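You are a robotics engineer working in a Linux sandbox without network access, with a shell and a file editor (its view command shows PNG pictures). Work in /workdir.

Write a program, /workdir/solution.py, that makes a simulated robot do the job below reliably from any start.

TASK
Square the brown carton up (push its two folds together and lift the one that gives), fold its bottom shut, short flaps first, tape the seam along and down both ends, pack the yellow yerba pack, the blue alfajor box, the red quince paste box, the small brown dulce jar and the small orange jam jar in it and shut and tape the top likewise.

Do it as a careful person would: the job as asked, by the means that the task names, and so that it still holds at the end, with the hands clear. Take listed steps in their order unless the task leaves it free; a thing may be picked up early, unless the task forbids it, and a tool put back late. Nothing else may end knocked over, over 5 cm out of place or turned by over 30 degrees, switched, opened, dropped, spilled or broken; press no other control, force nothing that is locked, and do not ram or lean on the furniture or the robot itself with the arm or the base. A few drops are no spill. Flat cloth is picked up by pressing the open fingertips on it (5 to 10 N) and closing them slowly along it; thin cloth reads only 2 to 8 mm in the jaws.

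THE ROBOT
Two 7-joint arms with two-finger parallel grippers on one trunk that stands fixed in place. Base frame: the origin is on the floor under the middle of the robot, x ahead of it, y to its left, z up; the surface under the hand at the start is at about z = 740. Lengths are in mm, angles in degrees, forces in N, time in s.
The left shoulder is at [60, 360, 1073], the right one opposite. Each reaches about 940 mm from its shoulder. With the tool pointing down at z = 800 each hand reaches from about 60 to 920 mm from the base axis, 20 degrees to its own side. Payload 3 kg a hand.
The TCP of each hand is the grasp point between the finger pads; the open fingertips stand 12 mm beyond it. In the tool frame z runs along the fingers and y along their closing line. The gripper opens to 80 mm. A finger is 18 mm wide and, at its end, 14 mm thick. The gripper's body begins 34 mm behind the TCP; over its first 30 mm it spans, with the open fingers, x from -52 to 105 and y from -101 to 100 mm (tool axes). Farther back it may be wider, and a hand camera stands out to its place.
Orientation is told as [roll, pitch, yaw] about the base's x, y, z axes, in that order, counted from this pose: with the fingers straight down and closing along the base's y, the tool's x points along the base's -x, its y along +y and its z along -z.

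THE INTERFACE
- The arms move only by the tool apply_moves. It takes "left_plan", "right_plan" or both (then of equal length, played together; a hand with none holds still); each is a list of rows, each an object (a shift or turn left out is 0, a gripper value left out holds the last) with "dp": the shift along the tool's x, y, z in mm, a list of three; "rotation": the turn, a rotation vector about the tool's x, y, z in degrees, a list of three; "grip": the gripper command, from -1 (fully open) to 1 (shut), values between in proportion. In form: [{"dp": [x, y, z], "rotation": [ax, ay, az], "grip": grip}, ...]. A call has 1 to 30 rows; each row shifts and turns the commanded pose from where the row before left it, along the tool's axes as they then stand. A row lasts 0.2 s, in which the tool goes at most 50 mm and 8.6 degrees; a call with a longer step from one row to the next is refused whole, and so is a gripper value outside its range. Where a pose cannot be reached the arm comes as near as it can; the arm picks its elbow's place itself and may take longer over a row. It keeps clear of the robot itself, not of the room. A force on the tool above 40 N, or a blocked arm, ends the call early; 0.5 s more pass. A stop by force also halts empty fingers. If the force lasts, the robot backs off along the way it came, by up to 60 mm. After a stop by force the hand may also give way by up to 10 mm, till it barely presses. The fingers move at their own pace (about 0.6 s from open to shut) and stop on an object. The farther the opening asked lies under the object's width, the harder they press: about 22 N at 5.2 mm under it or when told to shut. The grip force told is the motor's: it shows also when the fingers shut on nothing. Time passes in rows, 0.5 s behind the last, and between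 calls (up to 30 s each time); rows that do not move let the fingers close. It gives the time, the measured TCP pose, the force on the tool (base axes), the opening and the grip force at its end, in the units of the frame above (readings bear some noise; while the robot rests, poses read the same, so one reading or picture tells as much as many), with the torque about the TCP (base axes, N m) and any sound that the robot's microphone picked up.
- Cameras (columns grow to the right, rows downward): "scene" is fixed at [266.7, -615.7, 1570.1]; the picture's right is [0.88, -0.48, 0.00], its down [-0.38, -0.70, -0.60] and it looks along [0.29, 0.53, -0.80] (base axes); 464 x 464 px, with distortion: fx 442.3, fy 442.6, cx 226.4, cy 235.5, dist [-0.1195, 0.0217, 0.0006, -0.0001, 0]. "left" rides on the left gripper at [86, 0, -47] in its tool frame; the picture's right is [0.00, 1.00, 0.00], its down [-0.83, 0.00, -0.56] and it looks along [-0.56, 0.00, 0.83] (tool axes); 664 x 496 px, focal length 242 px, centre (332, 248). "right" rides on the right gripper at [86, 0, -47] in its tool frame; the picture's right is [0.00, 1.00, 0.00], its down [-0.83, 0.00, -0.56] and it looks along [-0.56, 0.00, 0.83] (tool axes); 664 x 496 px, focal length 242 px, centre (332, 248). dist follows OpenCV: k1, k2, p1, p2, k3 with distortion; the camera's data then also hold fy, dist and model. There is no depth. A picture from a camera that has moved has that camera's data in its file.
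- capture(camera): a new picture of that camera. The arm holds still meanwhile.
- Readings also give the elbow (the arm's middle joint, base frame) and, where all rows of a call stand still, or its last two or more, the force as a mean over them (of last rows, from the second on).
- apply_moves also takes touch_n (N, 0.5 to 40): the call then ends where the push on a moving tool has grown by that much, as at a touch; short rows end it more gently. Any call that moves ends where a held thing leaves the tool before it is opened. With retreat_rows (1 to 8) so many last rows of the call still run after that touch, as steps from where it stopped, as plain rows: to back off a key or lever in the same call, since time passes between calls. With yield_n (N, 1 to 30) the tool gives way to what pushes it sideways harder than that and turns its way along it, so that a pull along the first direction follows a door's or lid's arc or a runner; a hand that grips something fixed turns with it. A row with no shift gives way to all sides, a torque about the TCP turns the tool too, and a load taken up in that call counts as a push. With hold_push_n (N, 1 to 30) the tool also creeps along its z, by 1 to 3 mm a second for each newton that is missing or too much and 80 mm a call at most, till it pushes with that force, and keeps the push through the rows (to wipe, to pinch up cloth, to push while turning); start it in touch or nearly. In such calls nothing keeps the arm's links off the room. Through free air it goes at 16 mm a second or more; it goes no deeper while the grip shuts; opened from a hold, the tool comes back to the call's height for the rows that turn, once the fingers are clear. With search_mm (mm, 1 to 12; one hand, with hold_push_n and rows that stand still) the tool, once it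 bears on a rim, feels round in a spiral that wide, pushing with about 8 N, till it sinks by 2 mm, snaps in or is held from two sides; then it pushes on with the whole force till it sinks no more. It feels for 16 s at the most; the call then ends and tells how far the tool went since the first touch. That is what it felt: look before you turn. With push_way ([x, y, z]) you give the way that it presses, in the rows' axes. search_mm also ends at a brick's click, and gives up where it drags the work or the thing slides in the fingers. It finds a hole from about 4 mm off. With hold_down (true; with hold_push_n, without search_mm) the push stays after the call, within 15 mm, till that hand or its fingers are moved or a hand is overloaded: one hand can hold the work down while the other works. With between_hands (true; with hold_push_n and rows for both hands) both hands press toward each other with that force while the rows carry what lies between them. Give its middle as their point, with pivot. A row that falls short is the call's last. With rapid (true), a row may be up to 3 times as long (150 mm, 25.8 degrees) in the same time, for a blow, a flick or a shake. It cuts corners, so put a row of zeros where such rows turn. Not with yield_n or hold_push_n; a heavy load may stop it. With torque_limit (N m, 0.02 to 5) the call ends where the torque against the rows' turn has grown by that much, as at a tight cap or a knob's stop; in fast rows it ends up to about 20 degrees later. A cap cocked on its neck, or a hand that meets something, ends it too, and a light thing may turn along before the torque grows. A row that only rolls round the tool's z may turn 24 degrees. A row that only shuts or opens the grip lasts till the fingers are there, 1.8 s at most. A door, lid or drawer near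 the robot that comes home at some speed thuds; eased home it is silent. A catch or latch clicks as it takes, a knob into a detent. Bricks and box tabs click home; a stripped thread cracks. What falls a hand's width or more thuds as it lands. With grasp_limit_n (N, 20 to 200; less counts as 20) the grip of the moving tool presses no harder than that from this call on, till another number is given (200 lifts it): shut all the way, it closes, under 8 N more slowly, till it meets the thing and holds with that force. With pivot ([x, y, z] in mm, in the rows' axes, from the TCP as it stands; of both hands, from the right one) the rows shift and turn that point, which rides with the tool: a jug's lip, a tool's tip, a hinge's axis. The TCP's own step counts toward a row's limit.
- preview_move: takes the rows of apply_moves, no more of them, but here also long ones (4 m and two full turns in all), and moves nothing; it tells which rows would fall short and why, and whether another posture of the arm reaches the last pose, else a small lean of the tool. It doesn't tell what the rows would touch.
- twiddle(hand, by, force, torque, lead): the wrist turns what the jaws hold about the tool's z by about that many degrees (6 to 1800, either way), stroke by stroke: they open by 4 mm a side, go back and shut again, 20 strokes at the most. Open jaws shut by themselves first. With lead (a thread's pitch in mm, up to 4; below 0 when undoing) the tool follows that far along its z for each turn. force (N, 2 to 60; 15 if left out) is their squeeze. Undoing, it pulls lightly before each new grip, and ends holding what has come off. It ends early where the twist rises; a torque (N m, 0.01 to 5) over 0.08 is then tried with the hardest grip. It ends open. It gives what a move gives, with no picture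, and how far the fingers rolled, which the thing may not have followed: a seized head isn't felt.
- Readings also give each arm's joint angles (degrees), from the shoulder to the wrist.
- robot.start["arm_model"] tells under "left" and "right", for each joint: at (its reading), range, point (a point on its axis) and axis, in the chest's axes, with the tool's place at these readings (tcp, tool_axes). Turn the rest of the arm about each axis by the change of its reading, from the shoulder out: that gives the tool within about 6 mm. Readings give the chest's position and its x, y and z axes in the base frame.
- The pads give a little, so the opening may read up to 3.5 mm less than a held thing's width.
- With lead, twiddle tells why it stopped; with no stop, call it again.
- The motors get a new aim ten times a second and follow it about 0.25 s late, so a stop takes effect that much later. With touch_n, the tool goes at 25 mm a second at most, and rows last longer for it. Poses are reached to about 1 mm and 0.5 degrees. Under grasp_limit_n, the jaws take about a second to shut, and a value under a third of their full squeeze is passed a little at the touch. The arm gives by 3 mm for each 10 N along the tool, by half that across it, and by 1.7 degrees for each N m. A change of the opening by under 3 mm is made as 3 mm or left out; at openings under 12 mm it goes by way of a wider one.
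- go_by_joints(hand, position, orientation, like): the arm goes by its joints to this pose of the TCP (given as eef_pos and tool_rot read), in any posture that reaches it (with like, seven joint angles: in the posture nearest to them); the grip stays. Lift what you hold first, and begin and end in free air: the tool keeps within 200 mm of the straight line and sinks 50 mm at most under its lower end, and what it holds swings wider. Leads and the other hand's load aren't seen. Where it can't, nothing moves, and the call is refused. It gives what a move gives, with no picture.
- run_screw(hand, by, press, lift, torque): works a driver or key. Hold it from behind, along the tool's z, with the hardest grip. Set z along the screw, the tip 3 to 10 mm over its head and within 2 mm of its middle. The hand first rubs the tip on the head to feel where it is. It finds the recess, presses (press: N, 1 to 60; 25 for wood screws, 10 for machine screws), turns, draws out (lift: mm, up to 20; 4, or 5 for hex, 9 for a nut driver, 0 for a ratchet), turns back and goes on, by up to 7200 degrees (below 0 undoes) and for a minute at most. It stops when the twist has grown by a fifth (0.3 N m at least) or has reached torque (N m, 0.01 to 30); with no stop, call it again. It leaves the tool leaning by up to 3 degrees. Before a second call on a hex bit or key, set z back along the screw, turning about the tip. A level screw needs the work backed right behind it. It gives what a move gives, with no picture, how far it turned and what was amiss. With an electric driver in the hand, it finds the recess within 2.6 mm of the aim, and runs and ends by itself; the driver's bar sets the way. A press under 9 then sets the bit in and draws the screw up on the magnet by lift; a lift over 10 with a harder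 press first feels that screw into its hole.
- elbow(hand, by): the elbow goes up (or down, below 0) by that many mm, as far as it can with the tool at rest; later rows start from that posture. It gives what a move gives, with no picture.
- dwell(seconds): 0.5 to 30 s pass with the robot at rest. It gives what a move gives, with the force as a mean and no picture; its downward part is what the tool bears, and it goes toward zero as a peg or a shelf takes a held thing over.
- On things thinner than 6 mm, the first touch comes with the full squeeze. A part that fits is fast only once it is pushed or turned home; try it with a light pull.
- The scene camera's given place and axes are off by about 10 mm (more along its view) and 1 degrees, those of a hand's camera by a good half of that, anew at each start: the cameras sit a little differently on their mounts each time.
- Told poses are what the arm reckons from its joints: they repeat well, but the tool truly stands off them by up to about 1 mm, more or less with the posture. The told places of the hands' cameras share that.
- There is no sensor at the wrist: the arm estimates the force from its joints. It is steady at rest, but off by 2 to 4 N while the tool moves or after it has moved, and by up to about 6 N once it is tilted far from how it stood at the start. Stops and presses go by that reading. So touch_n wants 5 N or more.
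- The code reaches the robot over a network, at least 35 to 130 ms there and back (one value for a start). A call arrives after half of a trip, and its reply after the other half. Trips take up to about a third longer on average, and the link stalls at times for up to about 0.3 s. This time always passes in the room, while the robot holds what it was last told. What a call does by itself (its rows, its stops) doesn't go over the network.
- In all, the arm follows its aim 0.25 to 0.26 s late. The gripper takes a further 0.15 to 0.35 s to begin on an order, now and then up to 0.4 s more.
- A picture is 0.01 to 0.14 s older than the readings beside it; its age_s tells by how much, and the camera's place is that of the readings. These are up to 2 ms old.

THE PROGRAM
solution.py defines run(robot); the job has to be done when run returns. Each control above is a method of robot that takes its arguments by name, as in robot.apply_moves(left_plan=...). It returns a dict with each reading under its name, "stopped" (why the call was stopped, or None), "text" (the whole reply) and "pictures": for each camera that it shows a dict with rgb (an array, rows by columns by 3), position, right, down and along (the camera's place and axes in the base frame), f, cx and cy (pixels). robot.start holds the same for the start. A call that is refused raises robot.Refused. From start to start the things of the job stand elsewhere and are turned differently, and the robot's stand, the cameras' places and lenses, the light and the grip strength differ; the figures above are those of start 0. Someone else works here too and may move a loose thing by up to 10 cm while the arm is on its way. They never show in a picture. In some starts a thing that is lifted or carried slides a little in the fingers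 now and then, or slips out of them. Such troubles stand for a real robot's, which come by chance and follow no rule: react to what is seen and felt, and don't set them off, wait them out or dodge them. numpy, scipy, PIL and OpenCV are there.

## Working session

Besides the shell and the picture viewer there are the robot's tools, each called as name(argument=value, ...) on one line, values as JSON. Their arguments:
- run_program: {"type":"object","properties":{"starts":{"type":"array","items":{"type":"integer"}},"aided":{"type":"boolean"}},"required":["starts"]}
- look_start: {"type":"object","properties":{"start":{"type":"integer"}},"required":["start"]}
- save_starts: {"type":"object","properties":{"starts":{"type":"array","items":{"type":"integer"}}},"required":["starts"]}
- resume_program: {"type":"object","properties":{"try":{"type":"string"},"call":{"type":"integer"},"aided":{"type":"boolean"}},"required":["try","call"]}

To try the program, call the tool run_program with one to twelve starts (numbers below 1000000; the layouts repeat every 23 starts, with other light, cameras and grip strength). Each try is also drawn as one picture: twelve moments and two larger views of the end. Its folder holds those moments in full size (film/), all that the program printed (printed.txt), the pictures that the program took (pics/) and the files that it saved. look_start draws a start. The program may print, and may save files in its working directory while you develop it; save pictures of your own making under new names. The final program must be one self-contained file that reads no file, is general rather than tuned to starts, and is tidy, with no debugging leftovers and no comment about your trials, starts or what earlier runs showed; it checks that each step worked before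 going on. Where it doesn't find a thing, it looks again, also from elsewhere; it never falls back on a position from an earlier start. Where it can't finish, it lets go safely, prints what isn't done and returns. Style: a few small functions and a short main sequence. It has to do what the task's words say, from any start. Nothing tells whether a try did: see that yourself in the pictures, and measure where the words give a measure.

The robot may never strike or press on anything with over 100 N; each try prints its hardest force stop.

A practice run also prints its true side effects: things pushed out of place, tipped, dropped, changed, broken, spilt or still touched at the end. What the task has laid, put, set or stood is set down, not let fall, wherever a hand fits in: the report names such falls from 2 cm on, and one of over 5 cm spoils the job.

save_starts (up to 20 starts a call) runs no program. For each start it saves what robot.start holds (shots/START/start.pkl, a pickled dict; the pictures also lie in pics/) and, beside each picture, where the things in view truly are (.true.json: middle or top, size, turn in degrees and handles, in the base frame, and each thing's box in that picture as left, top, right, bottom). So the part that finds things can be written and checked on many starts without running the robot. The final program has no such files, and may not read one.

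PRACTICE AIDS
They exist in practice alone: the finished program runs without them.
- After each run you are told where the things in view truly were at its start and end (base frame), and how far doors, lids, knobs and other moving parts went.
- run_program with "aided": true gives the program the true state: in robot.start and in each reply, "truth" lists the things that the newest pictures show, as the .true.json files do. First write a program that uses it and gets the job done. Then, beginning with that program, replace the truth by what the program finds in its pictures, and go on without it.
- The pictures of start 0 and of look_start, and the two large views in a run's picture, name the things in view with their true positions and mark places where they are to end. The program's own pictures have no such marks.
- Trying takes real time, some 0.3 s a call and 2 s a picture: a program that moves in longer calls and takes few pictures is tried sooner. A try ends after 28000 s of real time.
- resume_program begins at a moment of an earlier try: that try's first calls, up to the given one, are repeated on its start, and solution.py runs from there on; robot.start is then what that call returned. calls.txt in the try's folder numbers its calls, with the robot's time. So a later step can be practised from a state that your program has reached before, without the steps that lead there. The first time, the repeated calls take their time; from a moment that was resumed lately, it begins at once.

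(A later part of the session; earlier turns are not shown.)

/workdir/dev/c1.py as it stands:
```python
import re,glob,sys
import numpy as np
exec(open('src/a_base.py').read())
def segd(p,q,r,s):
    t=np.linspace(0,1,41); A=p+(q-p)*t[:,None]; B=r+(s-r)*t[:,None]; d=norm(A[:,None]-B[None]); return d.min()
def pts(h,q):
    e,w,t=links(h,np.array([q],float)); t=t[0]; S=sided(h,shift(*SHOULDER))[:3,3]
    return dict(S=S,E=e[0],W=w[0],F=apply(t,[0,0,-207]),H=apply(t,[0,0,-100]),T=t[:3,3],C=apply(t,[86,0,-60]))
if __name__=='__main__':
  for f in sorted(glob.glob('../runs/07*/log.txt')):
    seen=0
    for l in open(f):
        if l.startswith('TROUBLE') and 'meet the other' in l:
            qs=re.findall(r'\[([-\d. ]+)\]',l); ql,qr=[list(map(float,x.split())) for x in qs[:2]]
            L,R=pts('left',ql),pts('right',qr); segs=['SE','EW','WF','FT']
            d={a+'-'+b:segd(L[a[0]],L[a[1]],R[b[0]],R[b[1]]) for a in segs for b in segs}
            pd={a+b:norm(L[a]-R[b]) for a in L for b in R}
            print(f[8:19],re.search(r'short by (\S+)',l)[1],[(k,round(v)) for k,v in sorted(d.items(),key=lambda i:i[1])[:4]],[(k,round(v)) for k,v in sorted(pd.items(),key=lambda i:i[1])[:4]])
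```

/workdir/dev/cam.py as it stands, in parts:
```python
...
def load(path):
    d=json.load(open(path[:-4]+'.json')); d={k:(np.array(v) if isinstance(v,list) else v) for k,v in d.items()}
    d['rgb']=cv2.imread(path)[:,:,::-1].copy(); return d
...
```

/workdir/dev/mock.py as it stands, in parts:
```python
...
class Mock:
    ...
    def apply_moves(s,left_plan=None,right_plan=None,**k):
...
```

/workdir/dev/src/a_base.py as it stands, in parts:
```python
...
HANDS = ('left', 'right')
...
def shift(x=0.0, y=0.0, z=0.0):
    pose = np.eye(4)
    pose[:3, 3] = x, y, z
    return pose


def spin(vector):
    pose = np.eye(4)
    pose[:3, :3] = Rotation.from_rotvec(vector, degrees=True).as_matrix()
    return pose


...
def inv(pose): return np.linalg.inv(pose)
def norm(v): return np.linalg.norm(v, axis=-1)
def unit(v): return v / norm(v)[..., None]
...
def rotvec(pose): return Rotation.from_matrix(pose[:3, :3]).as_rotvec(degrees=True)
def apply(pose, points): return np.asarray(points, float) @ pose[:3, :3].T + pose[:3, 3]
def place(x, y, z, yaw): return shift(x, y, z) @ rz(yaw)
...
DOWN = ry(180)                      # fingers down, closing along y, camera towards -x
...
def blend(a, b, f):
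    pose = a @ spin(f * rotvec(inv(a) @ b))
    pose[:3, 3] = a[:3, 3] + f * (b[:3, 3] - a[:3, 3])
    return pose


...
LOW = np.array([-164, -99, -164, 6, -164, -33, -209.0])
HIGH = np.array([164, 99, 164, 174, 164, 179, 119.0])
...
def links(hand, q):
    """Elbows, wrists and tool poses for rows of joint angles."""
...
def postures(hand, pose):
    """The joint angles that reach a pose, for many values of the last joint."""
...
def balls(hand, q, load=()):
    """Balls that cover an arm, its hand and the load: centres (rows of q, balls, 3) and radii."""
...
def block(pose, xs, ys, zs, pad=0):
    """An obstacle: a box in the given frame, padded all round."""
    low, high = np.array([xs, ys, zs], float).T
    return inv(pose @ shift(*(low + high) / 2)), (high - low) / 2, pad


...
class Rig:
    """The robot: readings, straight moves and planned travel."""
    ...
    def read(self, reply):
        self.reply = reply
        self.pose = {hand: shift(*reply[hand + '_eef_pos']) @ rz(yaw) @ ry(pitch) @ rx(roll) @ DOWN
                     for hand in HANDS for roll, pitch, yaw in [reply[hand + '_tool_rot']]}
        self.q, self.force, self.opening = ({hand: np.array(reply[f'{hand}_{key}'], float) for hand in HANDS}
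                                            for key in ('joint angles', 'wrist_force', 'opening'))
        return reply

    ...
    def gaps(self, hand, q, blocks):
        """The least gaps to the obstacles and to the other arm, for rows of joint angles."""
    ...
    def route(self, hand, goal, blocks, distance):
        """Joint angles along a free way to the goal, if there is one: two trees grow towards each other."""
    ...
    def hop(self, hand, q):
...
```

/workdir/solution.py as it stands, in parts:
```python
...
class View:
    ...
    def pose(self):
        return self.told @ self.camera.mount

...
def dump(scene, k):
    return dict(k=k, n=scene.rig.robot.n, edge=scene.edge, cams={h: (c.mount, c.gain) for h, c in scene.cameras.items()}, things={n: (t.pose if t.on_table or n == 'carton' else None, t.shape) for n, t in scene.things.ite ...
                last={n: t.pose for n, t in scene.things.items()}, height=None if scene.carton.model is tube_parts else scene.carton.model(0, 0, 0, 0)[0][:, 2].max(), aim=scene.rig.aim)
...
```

```bash
cd /workdir/dev; cat > exp3.py <<'EOF'

import pickle, time
def run(robot):
    rig = Rig(robot); seed = int(abs(robot.start['left_eef_pos'][0]) * 10) % 100000; rng = np.random.default_rng(seed)
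    floor = [block(np.eye(4), (250, 1400), (-1100, 600), (600, 900)), block(np.eye(4), (720, 1400), (-600, 100), (600, 1050))]
    walk, meet = [], []
    def rnd(hand, wide):
        s = 1 if hand == 'left' else -1
        while True:
            p = place(rng.uniform(330, 620), s * rng.uniform(*wide), rng.uniform(1030, 1200), rng.uniform(-130, 130)) @ spin(np.append(rng.normal(0, 30, 2), 0)) @ DOWN
            q = postures(hand, p)
            if not len(q): continue
            ok = (np.minimum(q - LOW, HIGH - q).min(1) > 15) & (np.array(rig.gaps(hand, q, floor)) > [[50], [75]]).all(0) & (links(hand, q)[0][:, 2] > 1150)
            if ok.any(): return p, rng.choice(q[ok])
    def go(hand, wide):
        for _ in range(6):
            p, q = rnd(hand, wide); way = rig.route(hand, q, floor, 70)
            try:
                if way and all(rig.hop(hand, w) for w in way): return True
            except Trouble: pass
    def rows(hand, a, b, n):
        P = [blend(a, b, k / n) for k in range(n + 1)]
        return [{'dp': l[:3, 3].tolist(), 'rotation': rotvec(l).tolist()} for l in (inv(x) @ y for x, y in zip(P, P[1:]))]
    try:
        for k in range(10):
            hand = HANDS[k % 2]
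            if not go(hand, (250, 450)): continue
            seq = [(rig.q[hand], rig.pose[hand], 'start')]
            def rec(r, tag): rig.read(r); seq.append((rig.q[hand], rig.pose[hand], tag))
            rec(robot.apply_moves(**{hand + '_plan': [{}] * 10}), 'zero')
            a = rig.pose[hand]; b = shift(*rng.uniform(-120, 120, 2), rng.uniform(0, 80)) @ a @ spin(unit(rng.normal(size=3)) * 30)
            for r in rows(hand, a, b, 5): rec(robot.apply_moves(**{hand + '_plan': [r]}), 'one')
            rec(robot.apply_moves(**{hand + '_plan': rows(hand, b, a, 5)}), 'back5')
            rec(robot.apply_moves(**{hand + '_plan': rows(hand, a, b, 30)}), 'fwd30')
            rec(robot.apply_moves(**{hand + '_plan': rows(hand, b, a, 30)}), 'back30')
            walk.append((hand, seq)); rig.aim = dict(rig.pose)
        for k in range(45):
            hand, other = (HANDS[k % 2], HANDS[1 - k % 2])
            if not go(hand, (60, 300)): continue
            for rep in range(1):
                a = rig.pose[hand]; pts, _ = balls(other, rig.q[other][None]); pts = pts[0]; pts = pts[pts[:, 2] > 1020]
                target = pts[rng.choice(len(pts))] if rng.random() < 0.6 else pts[-6:][rng.choice(5)]
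                mine = apply(a, [0, 0, -rng.uniform(0, 200)]); d = target - mine; d[2] = max(d[2], 1010 - a[2, 3])
                n = min(int(norm(d) / 20) + 1, 30); b = shift(*unit(d) * 20 * n) @ a
                r = rig.read(robot.apply_moves(**{hand + '_plan': rows(hand, a, b, n)}))
                meet.append((hand, dict(rig.q), dict(rig.pose), [l for l in r['text'].splitlines() if 'short' in l or 'stopped' in l], a, b))
                c = rig.pose[hand]; rig.read(robot.apply_moves(**{hand + '_plan': rows(hand, c, blend(c, a, 0.8), max(n // 2, 2))})); rig.aim = dict(rig.pose)
    finally:
        pickle.dump((walk, meet), open('exp.pkl', 'wb')); print(len(walk), len(meet))
EOF
cat src/a_base.py exp3.py > ../solution.py; cd ../runs; for s in 14 16; do echo == $s; awk '/STEP 6/,0' 074_start$s/log.txt | cut -c1-200 | head -60; done
```

```text
== 14
STEP 6 tape the bottom 229
  230 apply [-10,-22,-8,144,14,59,-96] r [-1,0,-1] [0,-1,2] 79.7 55.0 
  231 go_by right [0,1,-2] [0,1,1] 79.7 55.0 
  232 go_by right [0,1,-1] [0,-2,1] 79.7 55.0 
  233 apply [-9,15,-24,129,10,38,-60] r [0,1,-1] [0,-1,1] 79.7 55.0 
F 234 tape gun [ 549. -626.   20.]  [0.96] err [0.9 0.9] -0.5 
  235 apply [-30,31,0,127,58,17,-105] r [-1,1,-1] [-2,-1,3] 79.7 55.0 
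  236 apply [-30,31,0,127,58,17,-105] r [-1,1,-1] [-1,-1,0] 79.7 22.1 
  237 apply [-24,12,-10,134,38,28,-85] r [-1,2,-1] [-1,2,-4] 79.7 22.1 
  238 apply [11,24,23,91,6,64,-80] l [-1,2,-1] [0,2,-4] 79.7 22.1 
RETRY 238 a place is out of the left arm's reach
  239 dwell  [-2,2,-1] [0,2,-3] 79.7 22.1 
  240 apply [11,24,23,91,6,64,-80] l [-1,2,-1] [0,2,-3] 79.7 22.1 
  241 apply [11,23,23,90,6,66,-80] l [-1,0,-1] [0,2,-3] 79.7 22.1 
  242 apply [11,23,23,90,6,66,-80] l [-1,0,-1] [0,2,-3] 79.7 22.1 
  243 apply [-24,-3,-12,130,22,44,-70] r [-1,0,-1] [2,1,-4] 79.7 22.1 
  244 go_by right [0,-1,-2] [-1,0,-2] 79.7 22.1 
  245 apply [-24,14,-9,133,41,27,-88] r [-1,-1,-2] [-1,0,-2] 79.7 22.1 
  246 apply [-30,29,-1,128,57,18,-104] r [-1,0,-2] [-1,0,-5] 79.7 22.1 
  247 apply [-31,31,0,127,59,17,-106] r [-1,0,-2] [-1,1,-4] 79.7 22.1 stopped in row 6 (right hand): the force on the tool changed by as much as was asked; the commanded pose now lies on the row's lin
  248 apply [-30,31,0,127,58,17,-106] r [-1,0,-2] [0,2,0] 79.7 32.0 
  249 apply [-30,31,-1,127,58,17,-105] r [-1,0,-2] [-1,2,2] 79.7 22.1 
  250 apply [-30,31,0,127,58,17,-106] r [-1,0,-2] [-1,1,2] 79.7 57.0 
  251 apply [-25,15,-8,133,42,26,-90] r [-1,1,-2] [-1,1,0] 79.7 57.0 
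  252 apply [11,23,23,90,6,66,-80] l [-1,1,-2] [0,1,1] 79.7 57.0 
  253 go_by left [-1,1,-1] [0,1,1] 79.7 57.0 
  254 apply [12,24,24,90,6,65,-80] l [-1,0,-1] [-1,2,1] 79.7 57.0 
  255 apply [-25,15,-8,133,42,26,-90] r [-1,1,-1] [0,2,1] 79.7 80.0 
  256 go_by right [-1,0,-1] [0,0,0] 79.7 80.0 
  257 go_by right [-1,0,-1] [1,1,1] 79.7 80.0 
  258 apply [-14,-23,-5,143,15,60,-96] r [0,0,-1] [1,1,0] 79.7 80.0 
F 260 carton [ 543. -243.   25.] [45. 42. 93. 99.] [0.8] err [-0.4  1.2] -0.0 Bb43 Bf43 Bl87 Br87 Tb1 Tf1 Tl0 Tr-0 w90
  261 apply [-14,-23,-5,143,15,60,-96] r [0,0,-1] [1,1,0] 79.7 55.0 
  262 go_by right [-1,0,-1] [-3,-1,0] 79.7 55.0 
  263 go_by right [-1,1,0] [0,1,1] 79.7 55.0 
  264 apply [-9,15,-24,129,10,38,-60] r [-1,0,0] [0,0,0] 79.7 55.0 
F 265 tape gun [ 550. -627.   20.]  [0.97] err [0.5 0.4] 0.1 
  266 apply [-31,31,0,127,57,17,-105] r [-1,0,0] [0,0,3] 79.7 55.0 
  267 apply [-31,31,1,127,57,17,-105] r [-1,0,0] [0,1,3] 79.7 22.1 
  268 apply [-27,19,-5,132,46,24,-94] r [-1,1,-1] [0,1,0] 79.7 0.0 stopped in row 5 (right hand): the held thing left the tool; the commanded pose is now the measured one
TROUBLE ['stopped in row 5 (right hand): the held thing left the tool; the commanded pose is now the measured one'] [ 11.  24.  24.  90.   6.  65. -80.] [-27.  19.  -5. 132.  46.  24. -94.] [[142.0, 4
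RETRY 268 stopped in row 5 (right hand): the held thing left the tool; the commanded pose is now the measured one
  269 dwell  [-1,1,-1] [0,1,0] 79.7 0.0 
  270 apply [11,24,24,90,6,65,-80] l [0,1,-1] [0,1,0] 79.7 0.0 
  271 apply [11,23,24,88,6,68,-80] l [-2,1,-1] [0,1,0] 79.7 0.0 
  272 apply [-27,19,-5,132,46,24,-94] r [-2,1,-1] [0,1,0] 79.7 34.9 
  273 apply [-27,19,-5,132,46,24,-94] r [-2,1,-1] [0,1,0] 79.7 34.9 
  274 apply [-27,16,-7,133,44,25,-92] r [-2,1,-1] [0,0,-1] 79.7 34.9 
  275 apply [11,23,24,88,6,68,-80] l [-2,1,-1] [0,1,-1] 79.7 34.9 
  276 apply [-25,-3,-12,130,22,44,-72] r [0,1,-1] [-1,-2,0] 79.7 34.9 
  277 apply [11,23,24,88,6,68,-80] l [0,1,-1] [-1,-2,0] 79.7 34.9 
  278 go_by left [0,0,0] [-1,-2,0] 79.7 34.9 
  279 apply [13,24,21,90,7,65,-80] l [0,0,0] [-1,-2,0] 79.7 34.9 
  280 apply [-25,-3,-12,130,22,44,-72] r [1,0,0] [-1,-2,0] 79.7 80.0 
  281 go_by right [0,-1,0] [1,-1,1] 79.7 80.0 
  282 apply [-2,-24,-16,143,10,59,-92] r [0,-1,0] [1,-1,1] 79.7 80.0 
F 284 carton [ 543. -243.   25.] [44. 42. 93. 99.] [0.82] err [-0.5  1.2] 0.0 Bb43 Bf43 Bl87 Br87 Tb1 Tf1 Tl0 Tr-0 w90
  285 apply [-2,-24,-16,143,10,59,-92] r [0,0,0] [1,-1,1] 79.7 55.0 
  286 go_by right [0,0,0] [2,0,2] 79.7 55.0 
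  287 go_by right [0,0,0] [1,0,1] 79.7 55.0 
== 16
STEP 6 tape the bottom 225
  226 apply [-17,-21,0,143,18,58,-96] r [-1,0,1] [2,0,0] 80.0 54.9 
  227 go_by right [-1,0,0] [0,-1,-1] 80.0 54.9 
  228 go_by right [-2,2,1] [-1,1,2] 80.0 54.9 
  229 apply [-13,30,-18,104,12,48,-43] r [-2,2,0] [0,1,1] 80.0 54.9 
F 230 tape gun [ 674. -648.    8.]  [0.95] err [-0.3  2. ] 0.0 
  231 apply [-29,42,2,109,36,16,-69] r [-1,0,0] [0,0,2] 80.0 54.9 
  232 apply [-29,42,2,109,36,16,-69] r [-1,0,0] [0,0,0] 80.0 22.0 
  233 apply [-25,26,-4,114,28,28,-60] r [-1,2,0] [-1,-1,-6] 80.0 22.0 
  234 apply [6,26,28,90,4,64,-80] l [-1,2,0] [-1,-1,-5] 80.0 22.0 
RETRY 234 a place is out of the left arm's reach
  235 dwell  [-1,2,0] [-1,-1,-5] 80.0 22.0 
  236 apply [6,26,28,90,4,64,-80] l [-1,2,0] [-1,-1,-5] 80.0 22.0 
  237 apply [5,25,28,88,4,67,-80] l [-2,1,0] [-1,-1,-5] 80.0 22.0 
  238 apply [6,25,28,88,4,67,-80] l [-2,0,0] [-1,-1,-5] 80.0 22.0 
  239 apply [-23,14,-8,110,20,43,-51] r [-2,0,1] [-1,0,-3] 80.0 22.0 
  240 go_by right [-1,0,1] [0,-1,-3] 80.0 22.0 
  241 apply [-21,28,-8,113,34,28,-64] r [-1,0,1] [0,-1,-3] 80.0 22.0 
  242 apply [-26,40,-2,110,41,18,-72] r [-1,0,1] [0,0,-4] 80.0 22.0 
  243 apply [-26,42,-1,109,41,17,-73] r [-2,0,1] [0,-1,-2] 80.0 22.0 stopped in row 6 (right hand): the force on the tool changed by as much as was asked; the commanded pose now lies on the row's line
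  244 apply [-26,42,-1,109,40,18,-72] r [-2,-1,1] [-1,-1,2] 80.0 31.9 
  245 apply [-26,42,-1,109,40,18,-72] r [-2,0,1] [0,1,1] 80.0 22.0 
  246 apply [-26,42,-1,109,40,18,-72] r [-2,0,0] [0,0,2] 80.0 57.0 
  247 apply [-22,28,-7,113,34,26,-64] r [-1,0,0] [0,-1,0] 80.0 57.0 
  248 apply [6,25,28,88,4,67,-80] l [-1,1,1] [0,-1,0] 80.0 57.0 
  249 go_by left [0,0,0] [0,-1,-1] 80.0 57.0 
  250 apply [6,25,28,88,4,66,-80] l [0,0,1] [0,-1,-1] 80.0 57.0 
  251 apply [-22,28,-7,113,34,26,-64] r [0,0,0] [-1,-1,0] 80.0 80.0 
  252 go_by right [-1,0,-1] [-1,-2,-1] 80.0 80.0 
  253 go_by right [-1,0,0] [1,0,0] 80.0 80.0 
  254 apply [-16,-22,0,142,17,60,-95] r [-1,0,0] [1,0,0] 80.0 80.0 
F 256 carton [ 557. -227.   22.] [43. 42. 88. 91.] [0.89] err [0.8 1.9] -0.1 Bb43 Bf43 Bl87 Br87 Tb1 Tf1 Tl0 Tr-0 w90
  257 apply [-16,-22,0,142,17,60,-95] r [-1,0,0] [1,0,0] 80.0 54.9 
  258 go_by right [-1,0,0] [-1,0,1] 80.0 54.9 
  259 go_by right [-2,1,1] [0,-1,1] 80.0 54.9 
  260 apply [-15,30,-15,104,10,48,-43] r [-2,1,1] [0,-1,1] 80.0 54.9 
F 261 tape gun [ 674. -649.    8.]  [0.94] err [0.5 2.4] -0.2 
  262 apply [-30,42,2,109,36,16,-70] r [-2,0,1] [1,1,3] 80.0 54.9 
  263 apply [-29,42,2,109,35,17,-69] r [-2,0,1] [0,2,4] 80.0 22.0 
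  264 apply [-25,26,-4,114,28,28,-60] r [-1,1,0] [0,0,-4] 80.0 22.0 
  265 apply [6,25,28,88,4,66,-80] l [-1,1,0] [1,0,-4] 80.0 22.0 
RETRY 265 a place is out of the left arm's reach
  266 dwell  [-1,1,0] [1,0,-4] 80.0 22.0 
  267 apply [6,25,28,88,4,66,-80] l [-1,1,0] [1,0,-4] 80.0 22.0 
  268 apply [6,25,28,86,4,69,-80] l [-1,1,0] [1,0,-4] 80.0 22.0 
  269 apply [6,25,28,86,4,69,-80] l [-1,1,0] [1,0,-4] 80.0 22.0 
  270 apply [-23,14,-8,110,20,43,-52] r [-1,1,-1] [0,-1,-4] 80.0 22.0 
  271 go_by right [-2,1,0] [1,0,-5] 80.0 22.0 
  272 apply [-22,28,-7,113,33,28,-64] r [-2,1,0] [1,0,-5] 80.0 22.0 
  273 apply [-27,40,-1,110,39,18,-71] r [-1,2,-1] [-1,1,-4] 80.0 22.0 
  274 apply [-27,42,0,109,40,17,-72] r [-1,2,0] [0,-1,-3] 80.0 22.0 stopped in row 6 (right hand): the force on the tool changed by as much as was asked; the commanded pose now lies on the row's line,
  275 apply [-27,42,0,109,40,17,-72] r [-1,2,0] [1,-1,1] 80.0 31.9 
  276 apply [-27,42,0,109,39,17,-71] r [-1,2,0] [0,-1,0] 80.0 22.0 
  277 apply [-27,42,0,109,39,17,-71] r [-1,2,0] [0,-1,0] 80.0 57.0 
  278 apply [-22,29,-6,113,32,27,-63] r [-1,1,-1] [0,0,0] 80.0 57.0 
  279 apply [6,24,28,86,4,69,-80] l [-2,2,0] [0,-1,1] 80.0 57.0 
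  280 go_by left [-2,2,0] [0,0,0] 80.0 57.0 
  281 apply [6,25,28,88,4,66,-80] l [-2,1,1] [0,0,0] 80.0 57.0 
  282 apply [-22,29,-6,113,32,27,-63] r [-2,1,0] [0,0,0] 80.0 80.0 
  283 go_by right [-2,1,1] [0,-1,0] 80.0 80.0 
```

run_program(starts=[1,4,16,19,20,18], aided=true)

```text
start 1: the program ran to its end; ended at 898 s after 435 calls; force stops 15, the hardest at 61 N; side effects: none; picture: runs/075_start1/film.png
truly, at the start (base frame, mm): brown carton middle [747.0, -172.0, 742.0], turned -112.0 degrees; yellow yerba pack middle [738.0, 192.0, 775.0], turned 65.0 degrees; brown carton inside top [706.0, -156.0, 823.0], turned -112.0 degrees; blue alfajor box middle [654.0, 231.0, 771.0], turned 65.0 degrees; red quince paste box middle [860.0, 136.0, 767.0], turned 65.0 degrees; small brown dulce jar middle [784.0, 114.0, 779.0], turned 65.0 degrees; small orange jam jar middle [828.0, 208.0, 779.0], turned 65.0 degrees; brown carton back bottom flap middle [603.0, -287.0, 751.0], turned to 0.0 degrees (shut 90.0, open 0.0); brown carton back wall middle [688.0, -321.0, 751.0], turned to 178.0 degrees (shut 90.0, open 0.0); brown carton front bottom flap middle [663.0, -138.0, 742.0], turned to 0.0 degrees (shut 90.0, open 0.0); brown carton left bottom flap middle [681.0, -103.0, 748.0], turned to 0.0 degrees (shut 90.0, open 0.0); brown carton back top flap middle [773.0, -355.0, 751.0], turned to 0.0 degrees (shut 90.0, open 0.0); brown carton left wall middle [762.0, -135.0, 748.0], turned to 2.0 degrees (shut 90.0, open 0.0); green parts tray middle [749.0, 187.0, 746.0], turned 65.0 degrees; brown carton front top flap middle [832.0, -206.0, 742.0], turned to 0.0 degrees (shut 90.0, open 0.0); brown carton left top flap middle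 [843.0, -168.0, 748.0], turned to 0.0 degrees (shut 90.0, open 0.0)
truly, at the end (base frame, mm): brown carton middle [747.0, -172.0, 742.0], turned -112.0 degrees; yellow yerba pack middle [738.0, 192.0, 775.0], turned 65.0 degrees; brown carton inside top [706.0, -156.0, 823.0], turned -112.0 degrees; blue alfajor box middle [654.0, 231.0, 771.0], turned 65.0 degrees; red quince paste box middle [860.0, 136.0, 767.0], turned 65.0 degrees; small brown dulce jar middle [784.0, 114.0, 779.0], turned 65.0 degrees; small orange jam jar middle [828.0, 208.0, 779.0], turned 65.0 degrees
truly, parts that move: brown carton back bottom flap turns from 90 (shut) to 0 (open) degrees: 0 at the start, 0 to 0 on the way, 0 at the end; brown carton back wall turns from 90 (shut) to 0 (open) degrees: 178 at the start, 178 to 178 on the way, 178 at the end; brown carton front bottom flap turns from 90 (shut) to 0 (open) degrees: 0 at the start, 0 to 0 on the way, 0 at the end; brown carton left bottom flap turns from 90 (shut) to 0 (open) degrees: 0 at the start, 0 to 0 on the way, 0 at the end; brown carton back top flap turns from 90 (shut) to 0 (open) degrees: 0 at the start, 0 to 0 on the way, 0 at the end; brown carton left wall turns from 90 (shut) to 0 (open) degrees: 2 at the start, 2 to 2 on the way, 2 at the end; brown carton front top flap turns from 90 (shut) to 0 (open) degrees: 0 at the start, 0 to 0 on the way, 0 at the end; brown carton left top flap turns from 90 (shut) to 0 (open) degrees: 0 at the start, 0 to 0 on the way, 0 at the end
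10 45

start 4: the program ran to its end; ended at 875 s after 425 calls; force stops 10, the hardest at 61 N; side effects: none; picture: runs/075_start4/film.png
truly, at the start (base frame, mm): brown carton middle [619.0, -287.0, 742.0], turned -66.0 degrees; yellow yerba pack middle [812.0, 95.0, 775.0], turned 155.0 degrees; brown carton inside top [578.0, -305.0, 823.0], turned -66.0 degrees; blue alfajor box middle [773.0, 12.0, 771.0], turned 155.0 degrees; red quince paste box middle [869.0, 218.0, 767.0], turned 155.0 degrees; small brown dulce jar middle [891.0, 141.0, 779.0], turned 155.0 degrees; small orange jam jar middle [796.0, 185.0, 779.0], turned 155.0 degrees; brown carton left wall middle [603.0, -251.0, 748.0], turned to 2.0 degrees (shut 90.0, open 0.0); brown carton left bottom flap middle [523.0, -286.0, 748.0], turned to 0.0 degrees (shut 90.0, open 0.0); dessert plate middle [540.0, 828.0, 875.0], turned 0.0 degrees; brown carton front bottom flap middle [535.0, -324.0, 742.0], turned to 0.0 degrees (shut 90.0, open 0.0); alfajor middle [570.0, 828.0, 889.0], turned 0.0 degrees; brown carton left top flap middle [683.0, -216.0, 748.0], turned to 0.0 degrees (shut 90.0, open 0.0); brown carton front top flap middle [703.0, -251.0, 742.0], turned to 0.0 degrees (shut 90.0, open 0.0); brown carton back wall middle [683.0, -434.0, 751.0], turned to 178.0 degrees (shut 90.0, open 0.0); brown carton back bottom flap middle [599.0, -470.0, 751.0], turned to 0.0 degrees (shut 90.0, open 0.0)
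truly, at the end (base frame, mm): yellow yerba pack middle [812.0, 95.0, 775.0], turned 155.0 degrees; blue alfajor box middle [773.0, 12.0, 771.0], turned 155.0 degrees; red quince paste box middle [869.0, 218.0, 767.0], turned 155.0 degrees; small brown dulce jar middle [891.0, 141.0, 779.0], turned 155.0 degrees; small orange jam jar middle [796.0, 185.0, 779.0], turned 155.0 degrees
truly, parts that move: brown carton left wall turns from 90 (shut) to 0 (open) degrees: 2 at the start, 2 to 2 on the way, 2 at the end; brown carton left bottom flap turns from 90 (shut) to 0 (open) degrees: 0 at the start, 0 to 0 on the way, 0 at the end; brown carton front bottom flap turns from 90 (shut) to 0 (open) degrees: 0 at the start, 0 to 0 on the way, 0 at the end; brown carton left top flap turns from 90 (shut) to 0 (open) degrees: 0 at the start, 0 to 0 on the way, 0 at the end; brown carton front top flap turns from 90 (shut) to 0 (open) degrees: 0 at the start, 0 to 0 on the way, 0 at the end; brown carton back wall turns from 90 (shut) to 0 (open) degrees: 178 at the start, 178 to 178 on the way, 178 at the end; brown carton back bottom flap turns from 90 (shut) to 0 (open) degrees: 0 at the start, 0 to 0 on the way, 0 at the end; brown carton back top flap turns from 90 (shut) to 0 (open) degrees: 0 at the start, 0 to 0 on the way, 0 at the end
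10 44

start 16: the program ran to its end; ended at 912 s after 443 calls; force stops 9, the hardest at 58 N; side effects: none; picture: runs/075_start16/film.png
truly, at the start (base frame, mm): brown carton middle [663.0, -274.0, 742.0], turned -64.0 degrees; yellow yerba pack middle [664.0, 43.0, 775.0], turned 180.0 degrees; brown carton inside top [623.0, -293.0, 823.0], turned -64.0 degrees; blue alfajor box middle [664.0, -49.0, 771.0], turned 180.0 degrees; red quince paste box middle [664.0, 178.0, 767.0], turned 180.0 degrees; small brown dulce jar middle [716.0, 118.0, 779.0], turned 180.0 degrees; small orange jam jar middle [612.0, 118.0, 779.0], turned 180.0 degrees; green parts tray middle [664.0, 56.0, 746.0], turned 180.0 degrees; brown carton left bottom flap middle [567.0, -276.0, 748.0], turned to 0.0 degrees (shut 90.0, open 0.0); brown carton front bottom flap middle [581.0, -314.0, 742.0], turned to 0.0 degrees (shut 90.0, open 0.0); brown carton left wall middle [646.0, -238.0, 748.0], turned to 2.0 degrees (shut 90.0, open 0.0); brown carton back bottom flap middle [651.0, -458.0, 751.0], turned to 0.0 degrees (shut 90.0, open 0.0); brown carton left top flap middle [724.0, -200.0, 748.0], turned to 0.0 degrees (shut 90.0, open 0.0); brown carton back wall middle [733.0, -418.0, 751.0], turned to 178.0 degrees (shut 90.0, open 0.0); brown carton front top flap middle [745.0, -234.0, 742.0], turned to 0.0 degrees (shut 90.0, open 0.0); brown carton back top flap middle [815.0, -378.0, 751.0], turned to 0.0 degrees (shut 90.0, open 0.0)
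truly, at the end (base frame, mm): brown carton middle [663.0, -274.0, 742.0], turned -64.0 degrees; yellow yerba pack middle [664.0, 43.0, 775.0], turned 180.0 degrees; brown carton inside top [623.0, -293.0, 823.0], turned -64.0 degrees; blue alfajor box middle [664.0, -49.0, 771.0], turned 180.0 degrees; red quince paste box middle [664.0, 178.0, 767.0], turned 180.0 degrees; small brown dulce jar middle [716.0, 118.0, 779.0], turned 180.0 degrees; small orange jam jar middle [612.0, 118.0, 779.0], turned 180.0 degrees; green parts tray middle [664.0, 56.0, 746.0], turned 180.0 degrees
truly, parts that move: brown carton left bottom flap turns from 90 (shut) to 0 (open) degrees: 0 at the start, 0 to 0 on the way, 0 at the end; brown carton front bottom flap turns from 90 (shut) to 0 (open) degrees: 0 at the start, 0 to 0 on the way, 0 at the end; brown carton left wall turns from 90 (shut) to 0 (open) degrees: 2 at the start, 2 to 2 on the way, 2 at the end; brown carton back bottom flap turns from 90 (shut) to 0 (open) degrees: 0 at the start, 0 to 0 on the way, 0 at the end; brown carton left top flap turns from 90 (shut) to 0 (open) degrees: 0 at the start, 0 to 0 on the way, 0 at the end; brown carton back wall turns from 90 (shut) to 0 (open) degrees: 178 at the start, 178 to 178 on the way, 178 at the end; brown carton front top flap turns from 90 (shut) to 0 (open) degrees: 0 at the start, 0 to 0 on the way, 0 at the end; brown carton back top flap turns from 90 (shut) to 0 (open) degrees: 0 at the start, 0 to 0 on the way, 0 at the end
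10 45

start 19: the program ran to its end; ended at 956 s after 462 calls; force stops 9, the hardest at 60 N; side effects: none; picture: runs/075_start19/film.png
truly, at the start (base frame, mm): brown carton middle [651.0, -203.0, 742.0], turned -90.0 degrees; yellow yerba pack middle [669.0, 169.0, 775.0], turned 13.0 degrees; brown carton inside top [606.0, -203.0, 823.0], turned -90.0 degrees; blue alfajor box middle [648.0, 258.0, 771.0], turned 13.0 degrees; red quince paste box middle [700.0, 37.0, 767.0], turned 13.0 degrees; small brown dulce jar middle [636.0, 83.0, 779.0], turned 13.0 degrees; small orange jam jar middle [737.0, 108.0, 779.0], turned 13.0 degrees; green parts tray middle [672.0, 156.0, 746.0], turned 13.0 degrees; brown carton front bottom flap middle [560.0, -204.0, 742.0], turned to 0.0 degrees (shut 90.0, open 0.0); brown carton back bottom flap middle [561.0, -363.0, 751.0], turned to 0.0 degrees (shut 90.0, open 0.0); brown carton left bottom flap middle [563.0, -163.0, 748.0], turned to 0.0 degrees (shut 90.0, open 0.0); brown carton back wall middle [652.0, -363.0, 751.0], turned to 178.0 degrees (shut 90.0, open 0.0); brown carton left wall middle [651.0, -163.0, 748.0], turned to 2.0 degrees (shut 90.0, open 0.0); brown carton front top flap middle [742.0, -202.0, 742.0], turned to 0.0 degrees (shut 90.0, open 0.0); brown carton left top flap middle [738.0, -162.0, 748.0], turned to 0.0 degrees (shut 90.0, open 0.0); brown carton back top flap middle [744.0, -362.0, 751.0], turned to 0.0 degrees (shut 90.0, open 0.0)
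truly, at the end (base frame, mm): brown carton middle [651.0, -203.0, 742.0], turned -90.0 degrees; yellow yerba pack middle [669.0, 169.0, 775.0], turned 13.0 degrees; brown carton inside top [606.0, -203.0, 823.0], turned -90.0 degrees; blue alfajor box middle [648.0, 258.0, 771.0], turned 13.0 degrees; red quince paste box middle [700.0, 37.0, 767.0], turned 13.0 degrees; small brown dulce jar middle [636.0, 83.0, 779.0], turned 13.0 degrees; small orange jam jar middle [737.0, 108.0, 779.0], turned 13.0 degrees; brown carton front bottom flap middle [560.0, -204.0, 742.0], turned to 0.0 degrees (shut 90.0, open 0.0); brown carton left bottom flap middle [563.0, -163.0, 748.0], turned to 0.0 degrees (shut 90.0, open 0.0); brown carton back bottom flap middle [561.0, -363.0, 751.0], turned to 0.0 degrees (shut 90.0, open 0.0); brown carton left wall middle [651.0, -163.0, 748.0], turned to 2.0 degrees (shut 90.0, open 0.0); brown carton back wall middle [652.0, -363.0, 751.0], turned to 178.0 degrees (shut 90.0, open 0.0)
truly, parts that move: brown carton front bottom flap turns from 90 (shut) to 0 (open) degrees: 0 at the start, 0 to 0 on the way, 0 at the end; brown carton back bottom flap turns from 90 (shut) to 0 (open) degrees: 0 at the start, 0 to 0 on the way, 0 at the end; brown carton left bottom flap turns from 90 (shut) to 0 (open) degrees: 0 at the start, 0 to 0 on the way, 0 at the end; brown carton back wall turns from 90 (shut) to 0 (open) degrees: 178 at the start, 178 to 178 on the way, 178 at the end; brown carton left wall turns from 90 (shut) to 0 (open) degrees: 2 at the start, 2 to 2 on the way, 2 at the end; brown carton front top flap turns from 90 (shut) to 0 (open) degrees: 0 at the start, 0 to 0 on the way, 0 at the end; brown carton left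 top flap turns from 90 (shut) to 0 (open) degrees: 0 at the start, 0 to 0 on the way, 0 at the end; brown carton back top flap turns from 90 (shut) to 0 (open) degrees: 0 at the start, 0 to 0 on the way, 0 at the end
10 45

start 20: the program ran to its end; ended at 913 s after 428 calls; force stops 12, the hardest at 60 N; side effects: none; picture: runs/075_start20/film.png
truly, at the start (base frame, mm): brown carton middle [617.0, -158.0, 742.0], turned -88.0 degrees; yellow yerba pack middle [669.0, 172.0, 775.0], turned 56.0 degrees; brown carton inside top [572.0, -160.0, 823.0], turned -88.0 degrees; blue alfajor box middle [592.0, 224.0, 771.0], turned 56.0 degrees; red quince paste box middle [780.0, 97.0, 767.0], turned 56.0 degrees; small brown dulce jar middle [702.0, 87.0, 779.0], turned 56.0 degrees; small orange jam jar middle [760.0, 173.0, 779.0], turned 56.0 degrees; brown carton front bottom flap middle [525.0, -162.0, 742.0], turned to 0.0 degrees (shut 90.0, open 0.0); brown carton left bottom flap middle [527.0, -122.0, 748.0], turned to 0.0 degrees (shut 90.0, open 0.0); brown carton back bottom flap middle [532.0, -322.0, 751.0], turned to 0.0 degrees (shut 90.0, open 0.0); brown carton left wall middle [615.0, -118.0, 748.0], turned to 2.0 degrees (shut 90.0, open 0.0); brown carton back wall middle [623.0, -318.0, 751.0], turned to 178.0 degrees (shut 90.0, open 0.0); brown carton left top flap middle [702.0, -114.0, 748.0], turned to 0.0 degrees (shut 90.0, open 0.0); brown carton front top flap middle [708.0, -154.0, 742.0], turned to 0.0 degrees (shut 90.0, open 0.0); brown carton back top flap middle [715.0, -314.0, 751.0], turned to 0.0 degrees (shut 90.0, open 0.0); green parts tray middle [679.0, 165.0, 746.0], turned 56.0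 degrees
truly, at the end (base frame, mm): brown carton middle [617.0, -158.0, 742.0], turned -88.0 degrees; yellow yerba pack middle [669.0, 172.0, 775.0], turned 56.0 degrees; brown carton inside top [572.0, -160.0, 823.0], turned -88.0 degrees; blue alfajor box middle [592.0, 224.0, 771.0], turned 56.0 degrees; red quince paste box middle [780.0, 97.0, 767.0], turned 56.0 degrees; small brown dulce jar middle [702.0, 87.0, 779.0], turned 56.0 degrees; small orange jam jar middle [760.0, 173.0, 779.0], turned 56.0 degrees; brown carton left wall middle [615.0, -118.0, 748.0], turned to 2.0 degrees (shut 90.0, open 0.0); brown carton back wall middle [623.0, -318.0, 751.0], turned to 178.0 degrees (shut 90.0, open 0.0); brown carton left bottom flap middle [527.0, -122.0, 748.0], turned to 0.0 degrees (shut 90.0, open 0.0); brown carton front bottom flap middle [525.0, -162.0, 742.0], turned to 0.0 degrees (shut 90.0, open 0.0); brown carton back bottom flap middle [532.0, -322.0, 751.0], turned to 0.0 degrees (shut 90.0, open 0.0)
truly, parts that move: brown carton front bottom flap turns from 90 (shut) to 0 (open) degrees: 0 at the start, 0 to 0 on the way, 0 at the end; brown carton left bottom flap turns from 90 (shut) to 0 (open) degrees: 0 at the start, 0 to 0 on the way, 0 at the end; brown carton back bottom flap turns from 90 (shut) to 0 (open) degrees: 0 at the start, 0 to 0 on the way, 0 at the end; brown carton left wall turns from 90 (shut) to 0 (open) degrees: 2 at the start, 2 to 2 on the way, 2 at the end; brown carton back wall turns from 90 (shut) to 0 (open) degrees: 178 at the start, 178 to 178 on the way, 178 at the end; brown carton left top flap turns from 90 (shut) to 0 (open) degrees: 0 at the start, 0 to 0 on the way, 0 at the end; brown carton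 front top flap turns from 90 (shut) to 0 (open) degrees: 0 at the start, 0 to 0 on the way, 0 at the end; brown carton back top flap turns from 90 (shut) to 0 (open) degrees: 0 at the start, 0 to 0 on the way, 0 at the end
10 45

start 18: the program ran to its end; ended at 972 s after 487 calls; force stops 10, the hardest at 62 N; side effects: none; picture: runs/075_start18/film.png
truly, at the start (base frame, mm): brown carton middle [564.0, -245.0, 742.0], turned -81.0 degrees; yellow yerba pack middle [733.0, 24.0, 775.0], turned 90.0 degrees; brown carton inside top [519.0, -252.0, 823.0], turned -81.0 degrees; blue alfajor box middle [641.0, 24.0, 771.0], turned 90.0 degrees; red quince paste box middle [868.0, 23.0, 767.0], turned 90.0 degrees; small brown dulce jar middle [808.0, -28.0, 779.0], turned 90.0 degrees; small orange jam jar middle [808.0, 76.0, 779.0], turned 90.0 degrees; green parts tray middle [746.0, 24.0, 746.0], turned 90.0 degrees; brown carton left bottom flap middle [471.0, -219.0, 748.0], turned to 0.0 degrees (shut 90.0, open 0.0); brown carton front bottom flap middle [473.0, -259.0, 742.0], turned to 0.0 degrees (shut 90.0, open 0.0); brown carton left wall middle [557.0, -205.0, 748.0], turned to 2.0 degrees (shut 90.0, open 0.0); brown carton back bottom flap middle [498.0, -417.0, 751.0], turned to 0.0 degrees (shut 90.0, open 0.0); brown carton back wall middle [588.0, -403.0, 751.0], turned to 178.0 degrees (shut 90.0, open 0.0); brown carton left top flap middle [644.0, -192.0, 748.0], turned to 0.0 degrees (shut 90.0, open 0.0); brown carton front top flap middle [654.0, -231.0, 742.0], turned to 0.0 degrees (shut 90.0, open 0.0); brown carton back top flap middle [678.0, -389.0, 751.0], turned to 0.0 degrees (shut 90.0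, open 0.0)
truly, at the end (base frame, mm): brown carton middle [564.0, -245.0, 742.0], turned -81.0 degrees; yellow yerba pack middle [733.0, 24.0, 775.0], turned 90.0 degrees; brown carton inside top [519.0, -252.0, 823.0], turned -81.0 degrees; blue alfajor box middle [641.0, 24.0, 771.0], turned 90.0 degrees; red quince paste box middle [868.0, 23.0, 767.0], turned 90.0 degrees; small brown dulce jar middle [808.0, -28.0, 779.0], turned 90.0 degrees; small orange jam jar middle [808.0, 76.0, 779.0], turned 90.0 degrees; brown carton left wall middle [557.0, -205.0, 748.0], turned to 2.0 degrees (shut 90.0, open 0.0); brown carton left top flap middle [644.0, -192.0, 748.0], turned to 0.0 degrees (shut 90.0, open 0.0); brown carton left bottom flap middle [471.0, -219.0, 748.0], turned to 0.0 degrees (shut 90.0, open 0.0); brown carton front top flap middle [654.0, -231.0, 742.0], turned to 0.0 degrees (shut 90.0, open 0.0); brown carton front bottom flap middle [473.0, -259.0, 742.0], turned to 0.0 degrees (shut 90.0, open 0.0); green parts tray middle [746.0, 24.0, 746.0], turned 90.0 degrees; brown carton back wall middle [588.0, -403.0, 751.0], turned to 178.0 degrees (shut 90.0, open 0.0); brown carton back top flap middle [678.0, -389.0, 751.0], turned to 0.0 degrees (shut 90.0, open 0.0); brown carton back bottom flap middle [498.0, -417.0, 751.0], turned to 0.0 degrees (shut 90.0, open 0.0)
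truly, parts that move: brown carton left bottom flap turns from 90 (shut) to 0 (open) degrees: 0 at the start, 0 to 0 on the way, 0 at the end; brown carton front bottom flap turns from 90 (shut) to 0 (open) degrees: 0 at the start, 0 to 0 on the way, 0 at the end; brown carton left wall turns from 90 (shut) to 0 (open) degrees: 2 at the start, 2 to 2 on the way, 2 at the end; brown carton back bottom flap turns from 90 (shut) to 0 (open) degrees: 0 at the start, 0 to 0 on the way, 0 at the end; brown carton back wall turns from 90 (shut) to 0 (open) degrees: 178 at the start, 178 to 178 on the way, 178 at the end; brown carton left top flap turns from 90 (shut) to 0 (open) degrees: 0 at the start, 0 to 0 on the way, 0 at the end; brown carton front top flap turns from 90 (shut) to 0 (open) degrees: 0 at the start, 0 to 0 on the way, 0 at the end; brown carton back top flap turns from 90 (shut) to 0 (open) degrees: 0 at the start, 0 to 0 on the way, 0 at the end
10 45
```

```bash
cd /workdir/dev; cat > c2.py <<'EOF'
from c1 import *
import pickle,collections
np.set_printoptions(suppress=True,precision=1,linewidth=200)
W,M=[],[]
for f in sorted(glob.glob('../runs/075*/exp.pkl')):
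    w,m=pickle.load(open(f,'rb')); W+=w; M+=m
if __name__=='__main__':
  for hand,seq in W[:5]:
    print(hand)
    for k,(q,p,tag) in enumerate(seq):
        if tag!='one' or k==6: print('  ',tag,q)
  def kind(t):
    t=' '.join(t)
    return 'force' if 'force on' in t else 'blocked' if 'blocked' in t else 'meet' if 'meet the other' in t else 'joint' if 'joint' in t else 'none' if not t else t[:150]
  print(collections.Counter(kind(m[3]) for m in M))
  print([m[3] for m in M if 'meet' in ' '.join(m[3])][:3])
EOF
python3 c2.py
```

```text
left
   start [-81.8  30.9 132.1 127.3 -51.2 121.2 -70.5]
   zero [-81.7  30.8 132.  127.3 -51.1 121.2 -70.4]
   one [-85.9  59.2 147.  136.9 -69.7 123.3 -98. ]
   back5 [-81.4  30.9 131.7 127.2 -51.2 121.6 -70. ]
   fwd30 [-85.5  59.3 146.8 136.8 -69.9 123.7 -98.3]
   back30 [-80.6  31.3 131.2 127.2 -51.5 121.9 -70.1]
right
   start [-87.   68.5 128.4 121.9 -46.9 134.8  -2.8]
   zero [-87.   68.4 128.4 121.9 -46.9 134.8  -2.8]
   one [-70.3  49.3 109.6 104.6 -25.7 147.5  -3.1]
   back5 [-87.1  68.2 128.4 121.9 -46.9 134.6  -3.1]
   fwd30 [-70.5  49.2 109.5 104.6 -25.6 147.2  -3.3]
   back30 [-87.2  68.  128.3 121.9 -46.9 134.5  -3.3]
left
   start [-55.2  22.5  44.3 102.1   7.6 113.7  44.1]
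   zero [-55.3  22.5  44.4 102.1   7.5 113.7  44. ]
   one [-68.8  17.4  43.7 108.9   8.9 125.8   8.7]
   back5 [-52.9  22.2  41.8 101.6   8.  114.3  43.6]
   fwd30 [-67.9  17.4  42.9 108.6   8.8 126.1   8.8]
   back30 [-53.9  22.2  42.7 102.    8.1 113.9  43.8]
right
   start [-100.2  -52.5   60.5  133.4   37.6  122.1   15.7]
   zero [-100.2  -52.4   60.5  133.3   37.5  122.1   15.7]
   one [-93.5 -70.7  46.5 147.9  35.7 138.9  34.6]
   back5 [-99.8 -51.7  60.3 133.4  37.4 121.9  15.8]
   fwd30 [-93.8 -70.4  46.6 147.7  35.4 139.   34.5]
   back30 [-99.7 -51.7  60.4 133.4  37.2 121.7  16.4]
left
   start [-67.7 -29.1  80.2 136.  -22.4  82.3 -18.7]
   zero [-67.7 -29.1  80.1 136.  -22.3  82.3 -18.6]
   one [-57.2 -33.   65.  125.5  -1.7  89.5 -10.6]
   back5 [-67.1 -28.6  79.6 136.1 -22.6  82.3 -18.3]
   fwd30 [-56.5 -32.6  64.8 125.7  -2.3  89.4 -10.2]
   back30 [-67.4 -28.3  80.  136.1 -23.   82.4 -17.8]
Counter({'meet': 192, 'force': 63, 'joint': 5, 'blocked': 3, 'right hand out of reach, approached as far as the arm can: row 21 (row 21: the arm is stretched; short by 18.0 mm and 0.0 degrees)': 1, "left hand out of reach, approached as far as the arm can: row 16 (row 16: the arm would meet the robot's body; short by 14.0 mm and 0.0 degrees)": 1, 'left hand out of reach, approached as far as the arm can: row 17 (row 17: the arm is stretched; short by 15.0 mm and 0.0 degrees)': 1, "right hand out of reach, approached as far as the arm can: row 11 (row 11: the arm would meet the robot's body; short by 10.0 mm and 0.0 degrees)": 1, "right hand out of reach, approached as far as the arm can: row 3 (row 3: the arm would meet the robot's body; short by 20.0 mm and 0.0 degrees)": 1, "left hand out of reach, approached as far as the arm can: row 11 (row 11: the arm would meet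 the robot's body; short by 19.0 mm and 0.0 degrees)": 1})
[['left hand out of reach, approached as far as the arm can: row 11 (row 11: the arm would meet the other arm; short by 20.0 mm and 0.0 degrees)'], ['left hand out of reach, approached as far as the arm can: row 5 (row 5: the arm would meet the other arm; short by 15.0 mm and 0.0 degrees)'], ['right hand out of reach, approached as far as the arm can: row 6 (row 6: the arm would meet the other arm; short by 10.0 mm and 0.0 degrees)']]
```

```bash
cd /workdir/dev; cat > c3.py <<'EOF'
from c2 import *
def jac(h,q):
    T=links(h,np.vstack([q,q+0.01*np.eye(7)]))[2]; D=inv(T[0])@T[1:]
    return T[0],np.column_stack([D[:,:3,3],Rotation.from_matrix(D[:,:3,:3]).as_rotvec(degrees=True)]).T/0.01
def follow(h,q,poses,w=np.ones(7)):
    for p in poses:
        for _ in range(3):
            T,J=jac(h,q); e=inv(T)@p; q=q+w*(np.linalg.pinv(J*w)@np.append(e[:3,3],rotvec(e)))
    return q
E=[]
for hand,seq in W:
    a,b=seq[1],seq[6]; 
    q=follow(hand,a[0],[s[1] for s in seq[2:7]]); e=q-b[0]
    E.append((np.abs(e).max(),np.minimum(b[0]-LOW,HIGH-b[0]).min(),np.abs(b[0]-a[0]).max()))
    if np.abs(e).max()>5: print(hand,a[0],b[0],q)
E=np.array(E); print(np.sort(E[:,0]).round(1))
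# collision
names='SEWFHT'; segs=['SE','EW','WF','FH','HT']; rows=[]
for hand,q,pose,t,a,b in M:
    t=' '.join(t)
    if 'meet the other' in t and 'force' not in t:
        L,R=pts(hand,q[hand]),pts(HANDS[hand=='left'],q[HANDS[hand=='left']])
        d={x+'-'+y:segd(L[x[0]],L[x[1]],R[y[0]],R[y[1]]) for x in segs for y in segs}
        rows.append(d)
for k in rows[0]: print(k,np.sort([r[k] for r in rows])[[0,1,2,4,8,16,32,64]].round())
EOF
python3 c3.py
```

```text
right [-114.5   75.1   91.7  150.    50.8   51.3  -39.7] [-89.7  88.4  84.6 148.4  90.2  50.9 -93.7] [-91.6 109.6  86.2 149.   78.9  31.8 -91.6]
left [-27.2  62.8  41.5  34.8  10.9 149.2  74.5] [-33.5  71.6  62.8  33.3   8.1 170.   95.3] [-31.3  69.2  54.9  32.1   9.2 170.8  88.6]
right [ 77.2 -79.3 -62.9 133.3 -24.1 115.2  -0.5] [ 44.1 -81.7 -65.6 134.   -4.6 123.5  -4.3] [ 48.7 -91.7 -65.1 133.8  -6.5 124.5   5.4]
left [ 37.1 -28.4 -26.8 146.7  15.8  27.6  84.1] [-63.6 -14.5  79.2 119.4  -1.6  32.8 118.5] [ 18.9  -2.1   0.4 118.3 -26.3  36.1 135. ]
[ 0.1  0.1  0.1  0.1  0.2  0.2  0.2  0.2  0.2  0.2  0.2  0.2  0.2  0.3  0.3  0.3  0.3  0.3  0.3  0.3  0.4  0.4  0.4  0.4  0.4  0.4  0.5  0.5  0.5  0.5  0.5  0.5  0.5  0.6  0.6  0.6  0.7  0.7  0.8
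  0.9  0.9  0.9  1.   1.   1.1  1.1  1.1  1.2  1.3  1.3  1.4  1.7  1.7  2.   2.5  4.8  7.9 10.  21.2 82.5]
SE-SE [276. 300. 302. 319. 366. 434. 471. 540.]
SE-EW [276. 300. 302. 319. 350. 406. 444. 506.]
SE-WF [326. 363. 367. 414. 423. 457. 496. 554.]
SE-FH [326. 366. 367. 394. 421. 482. 504. 548.]
SE-HT [358. 372. 392. 414. 440. 478. 511. 562.]
EW-SE [210. 218. 219. 223. 268. 301. 365. 441.]
EW-EW [159. 182. 185. 195. 209. 220. 228. 242.]
EW-WF [114. 138. 150. 159. 166. 178. 200. 224.]
EW-FH [114. 134. 150. 155. 166. 176. 193. 220.]
EW-HT [152. 154. 167. 170. 189. 201. 219. 253.]
WF-SE [208. 209. 210. 213. 268. 307. 368. 440.]
WF-EW [118. 142. 142. 145. 152. 163. 172. 192.]
WF-WF [ 91. 104. 111. 114. 117. 126. 149. 176.]
WF-FH [ 91. 104. 108. 109. 116. 122. 145. 164.]
WF-HT [ 80. 105. 108. 116. 133. 143. 160. 195.]
FH-SE [173. 208. 208. 213. 257. 298. 359. 440.]
FH-EW [ 85. 115. 130. 139. 145. 158. 170. 179.]
FH-WF [ 91.  93. 102. 108. 112. 119. 135. 160.]
FH-FH [ 90.  93. 102. 108. 109. 118. 126. 152.]
FH-HT [ 59.  71.  80.  91. 111. 128. 140. 162.]
HT-SE [143. 173. 195. 234. 279. 299. 352. 438.]
HT-EW [ 85.  99. 110. 126. 138. 162. 178. 196.]
HT-WF [ 86.  99. 101. 106. 115. 128. 146. 176.]
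HT-FH [ 66.  75.  85.  87. 102. 118. 128. 152.]
HT-HT [ 57.  63.  63.  82.  87. 109. 129. 150.]
```

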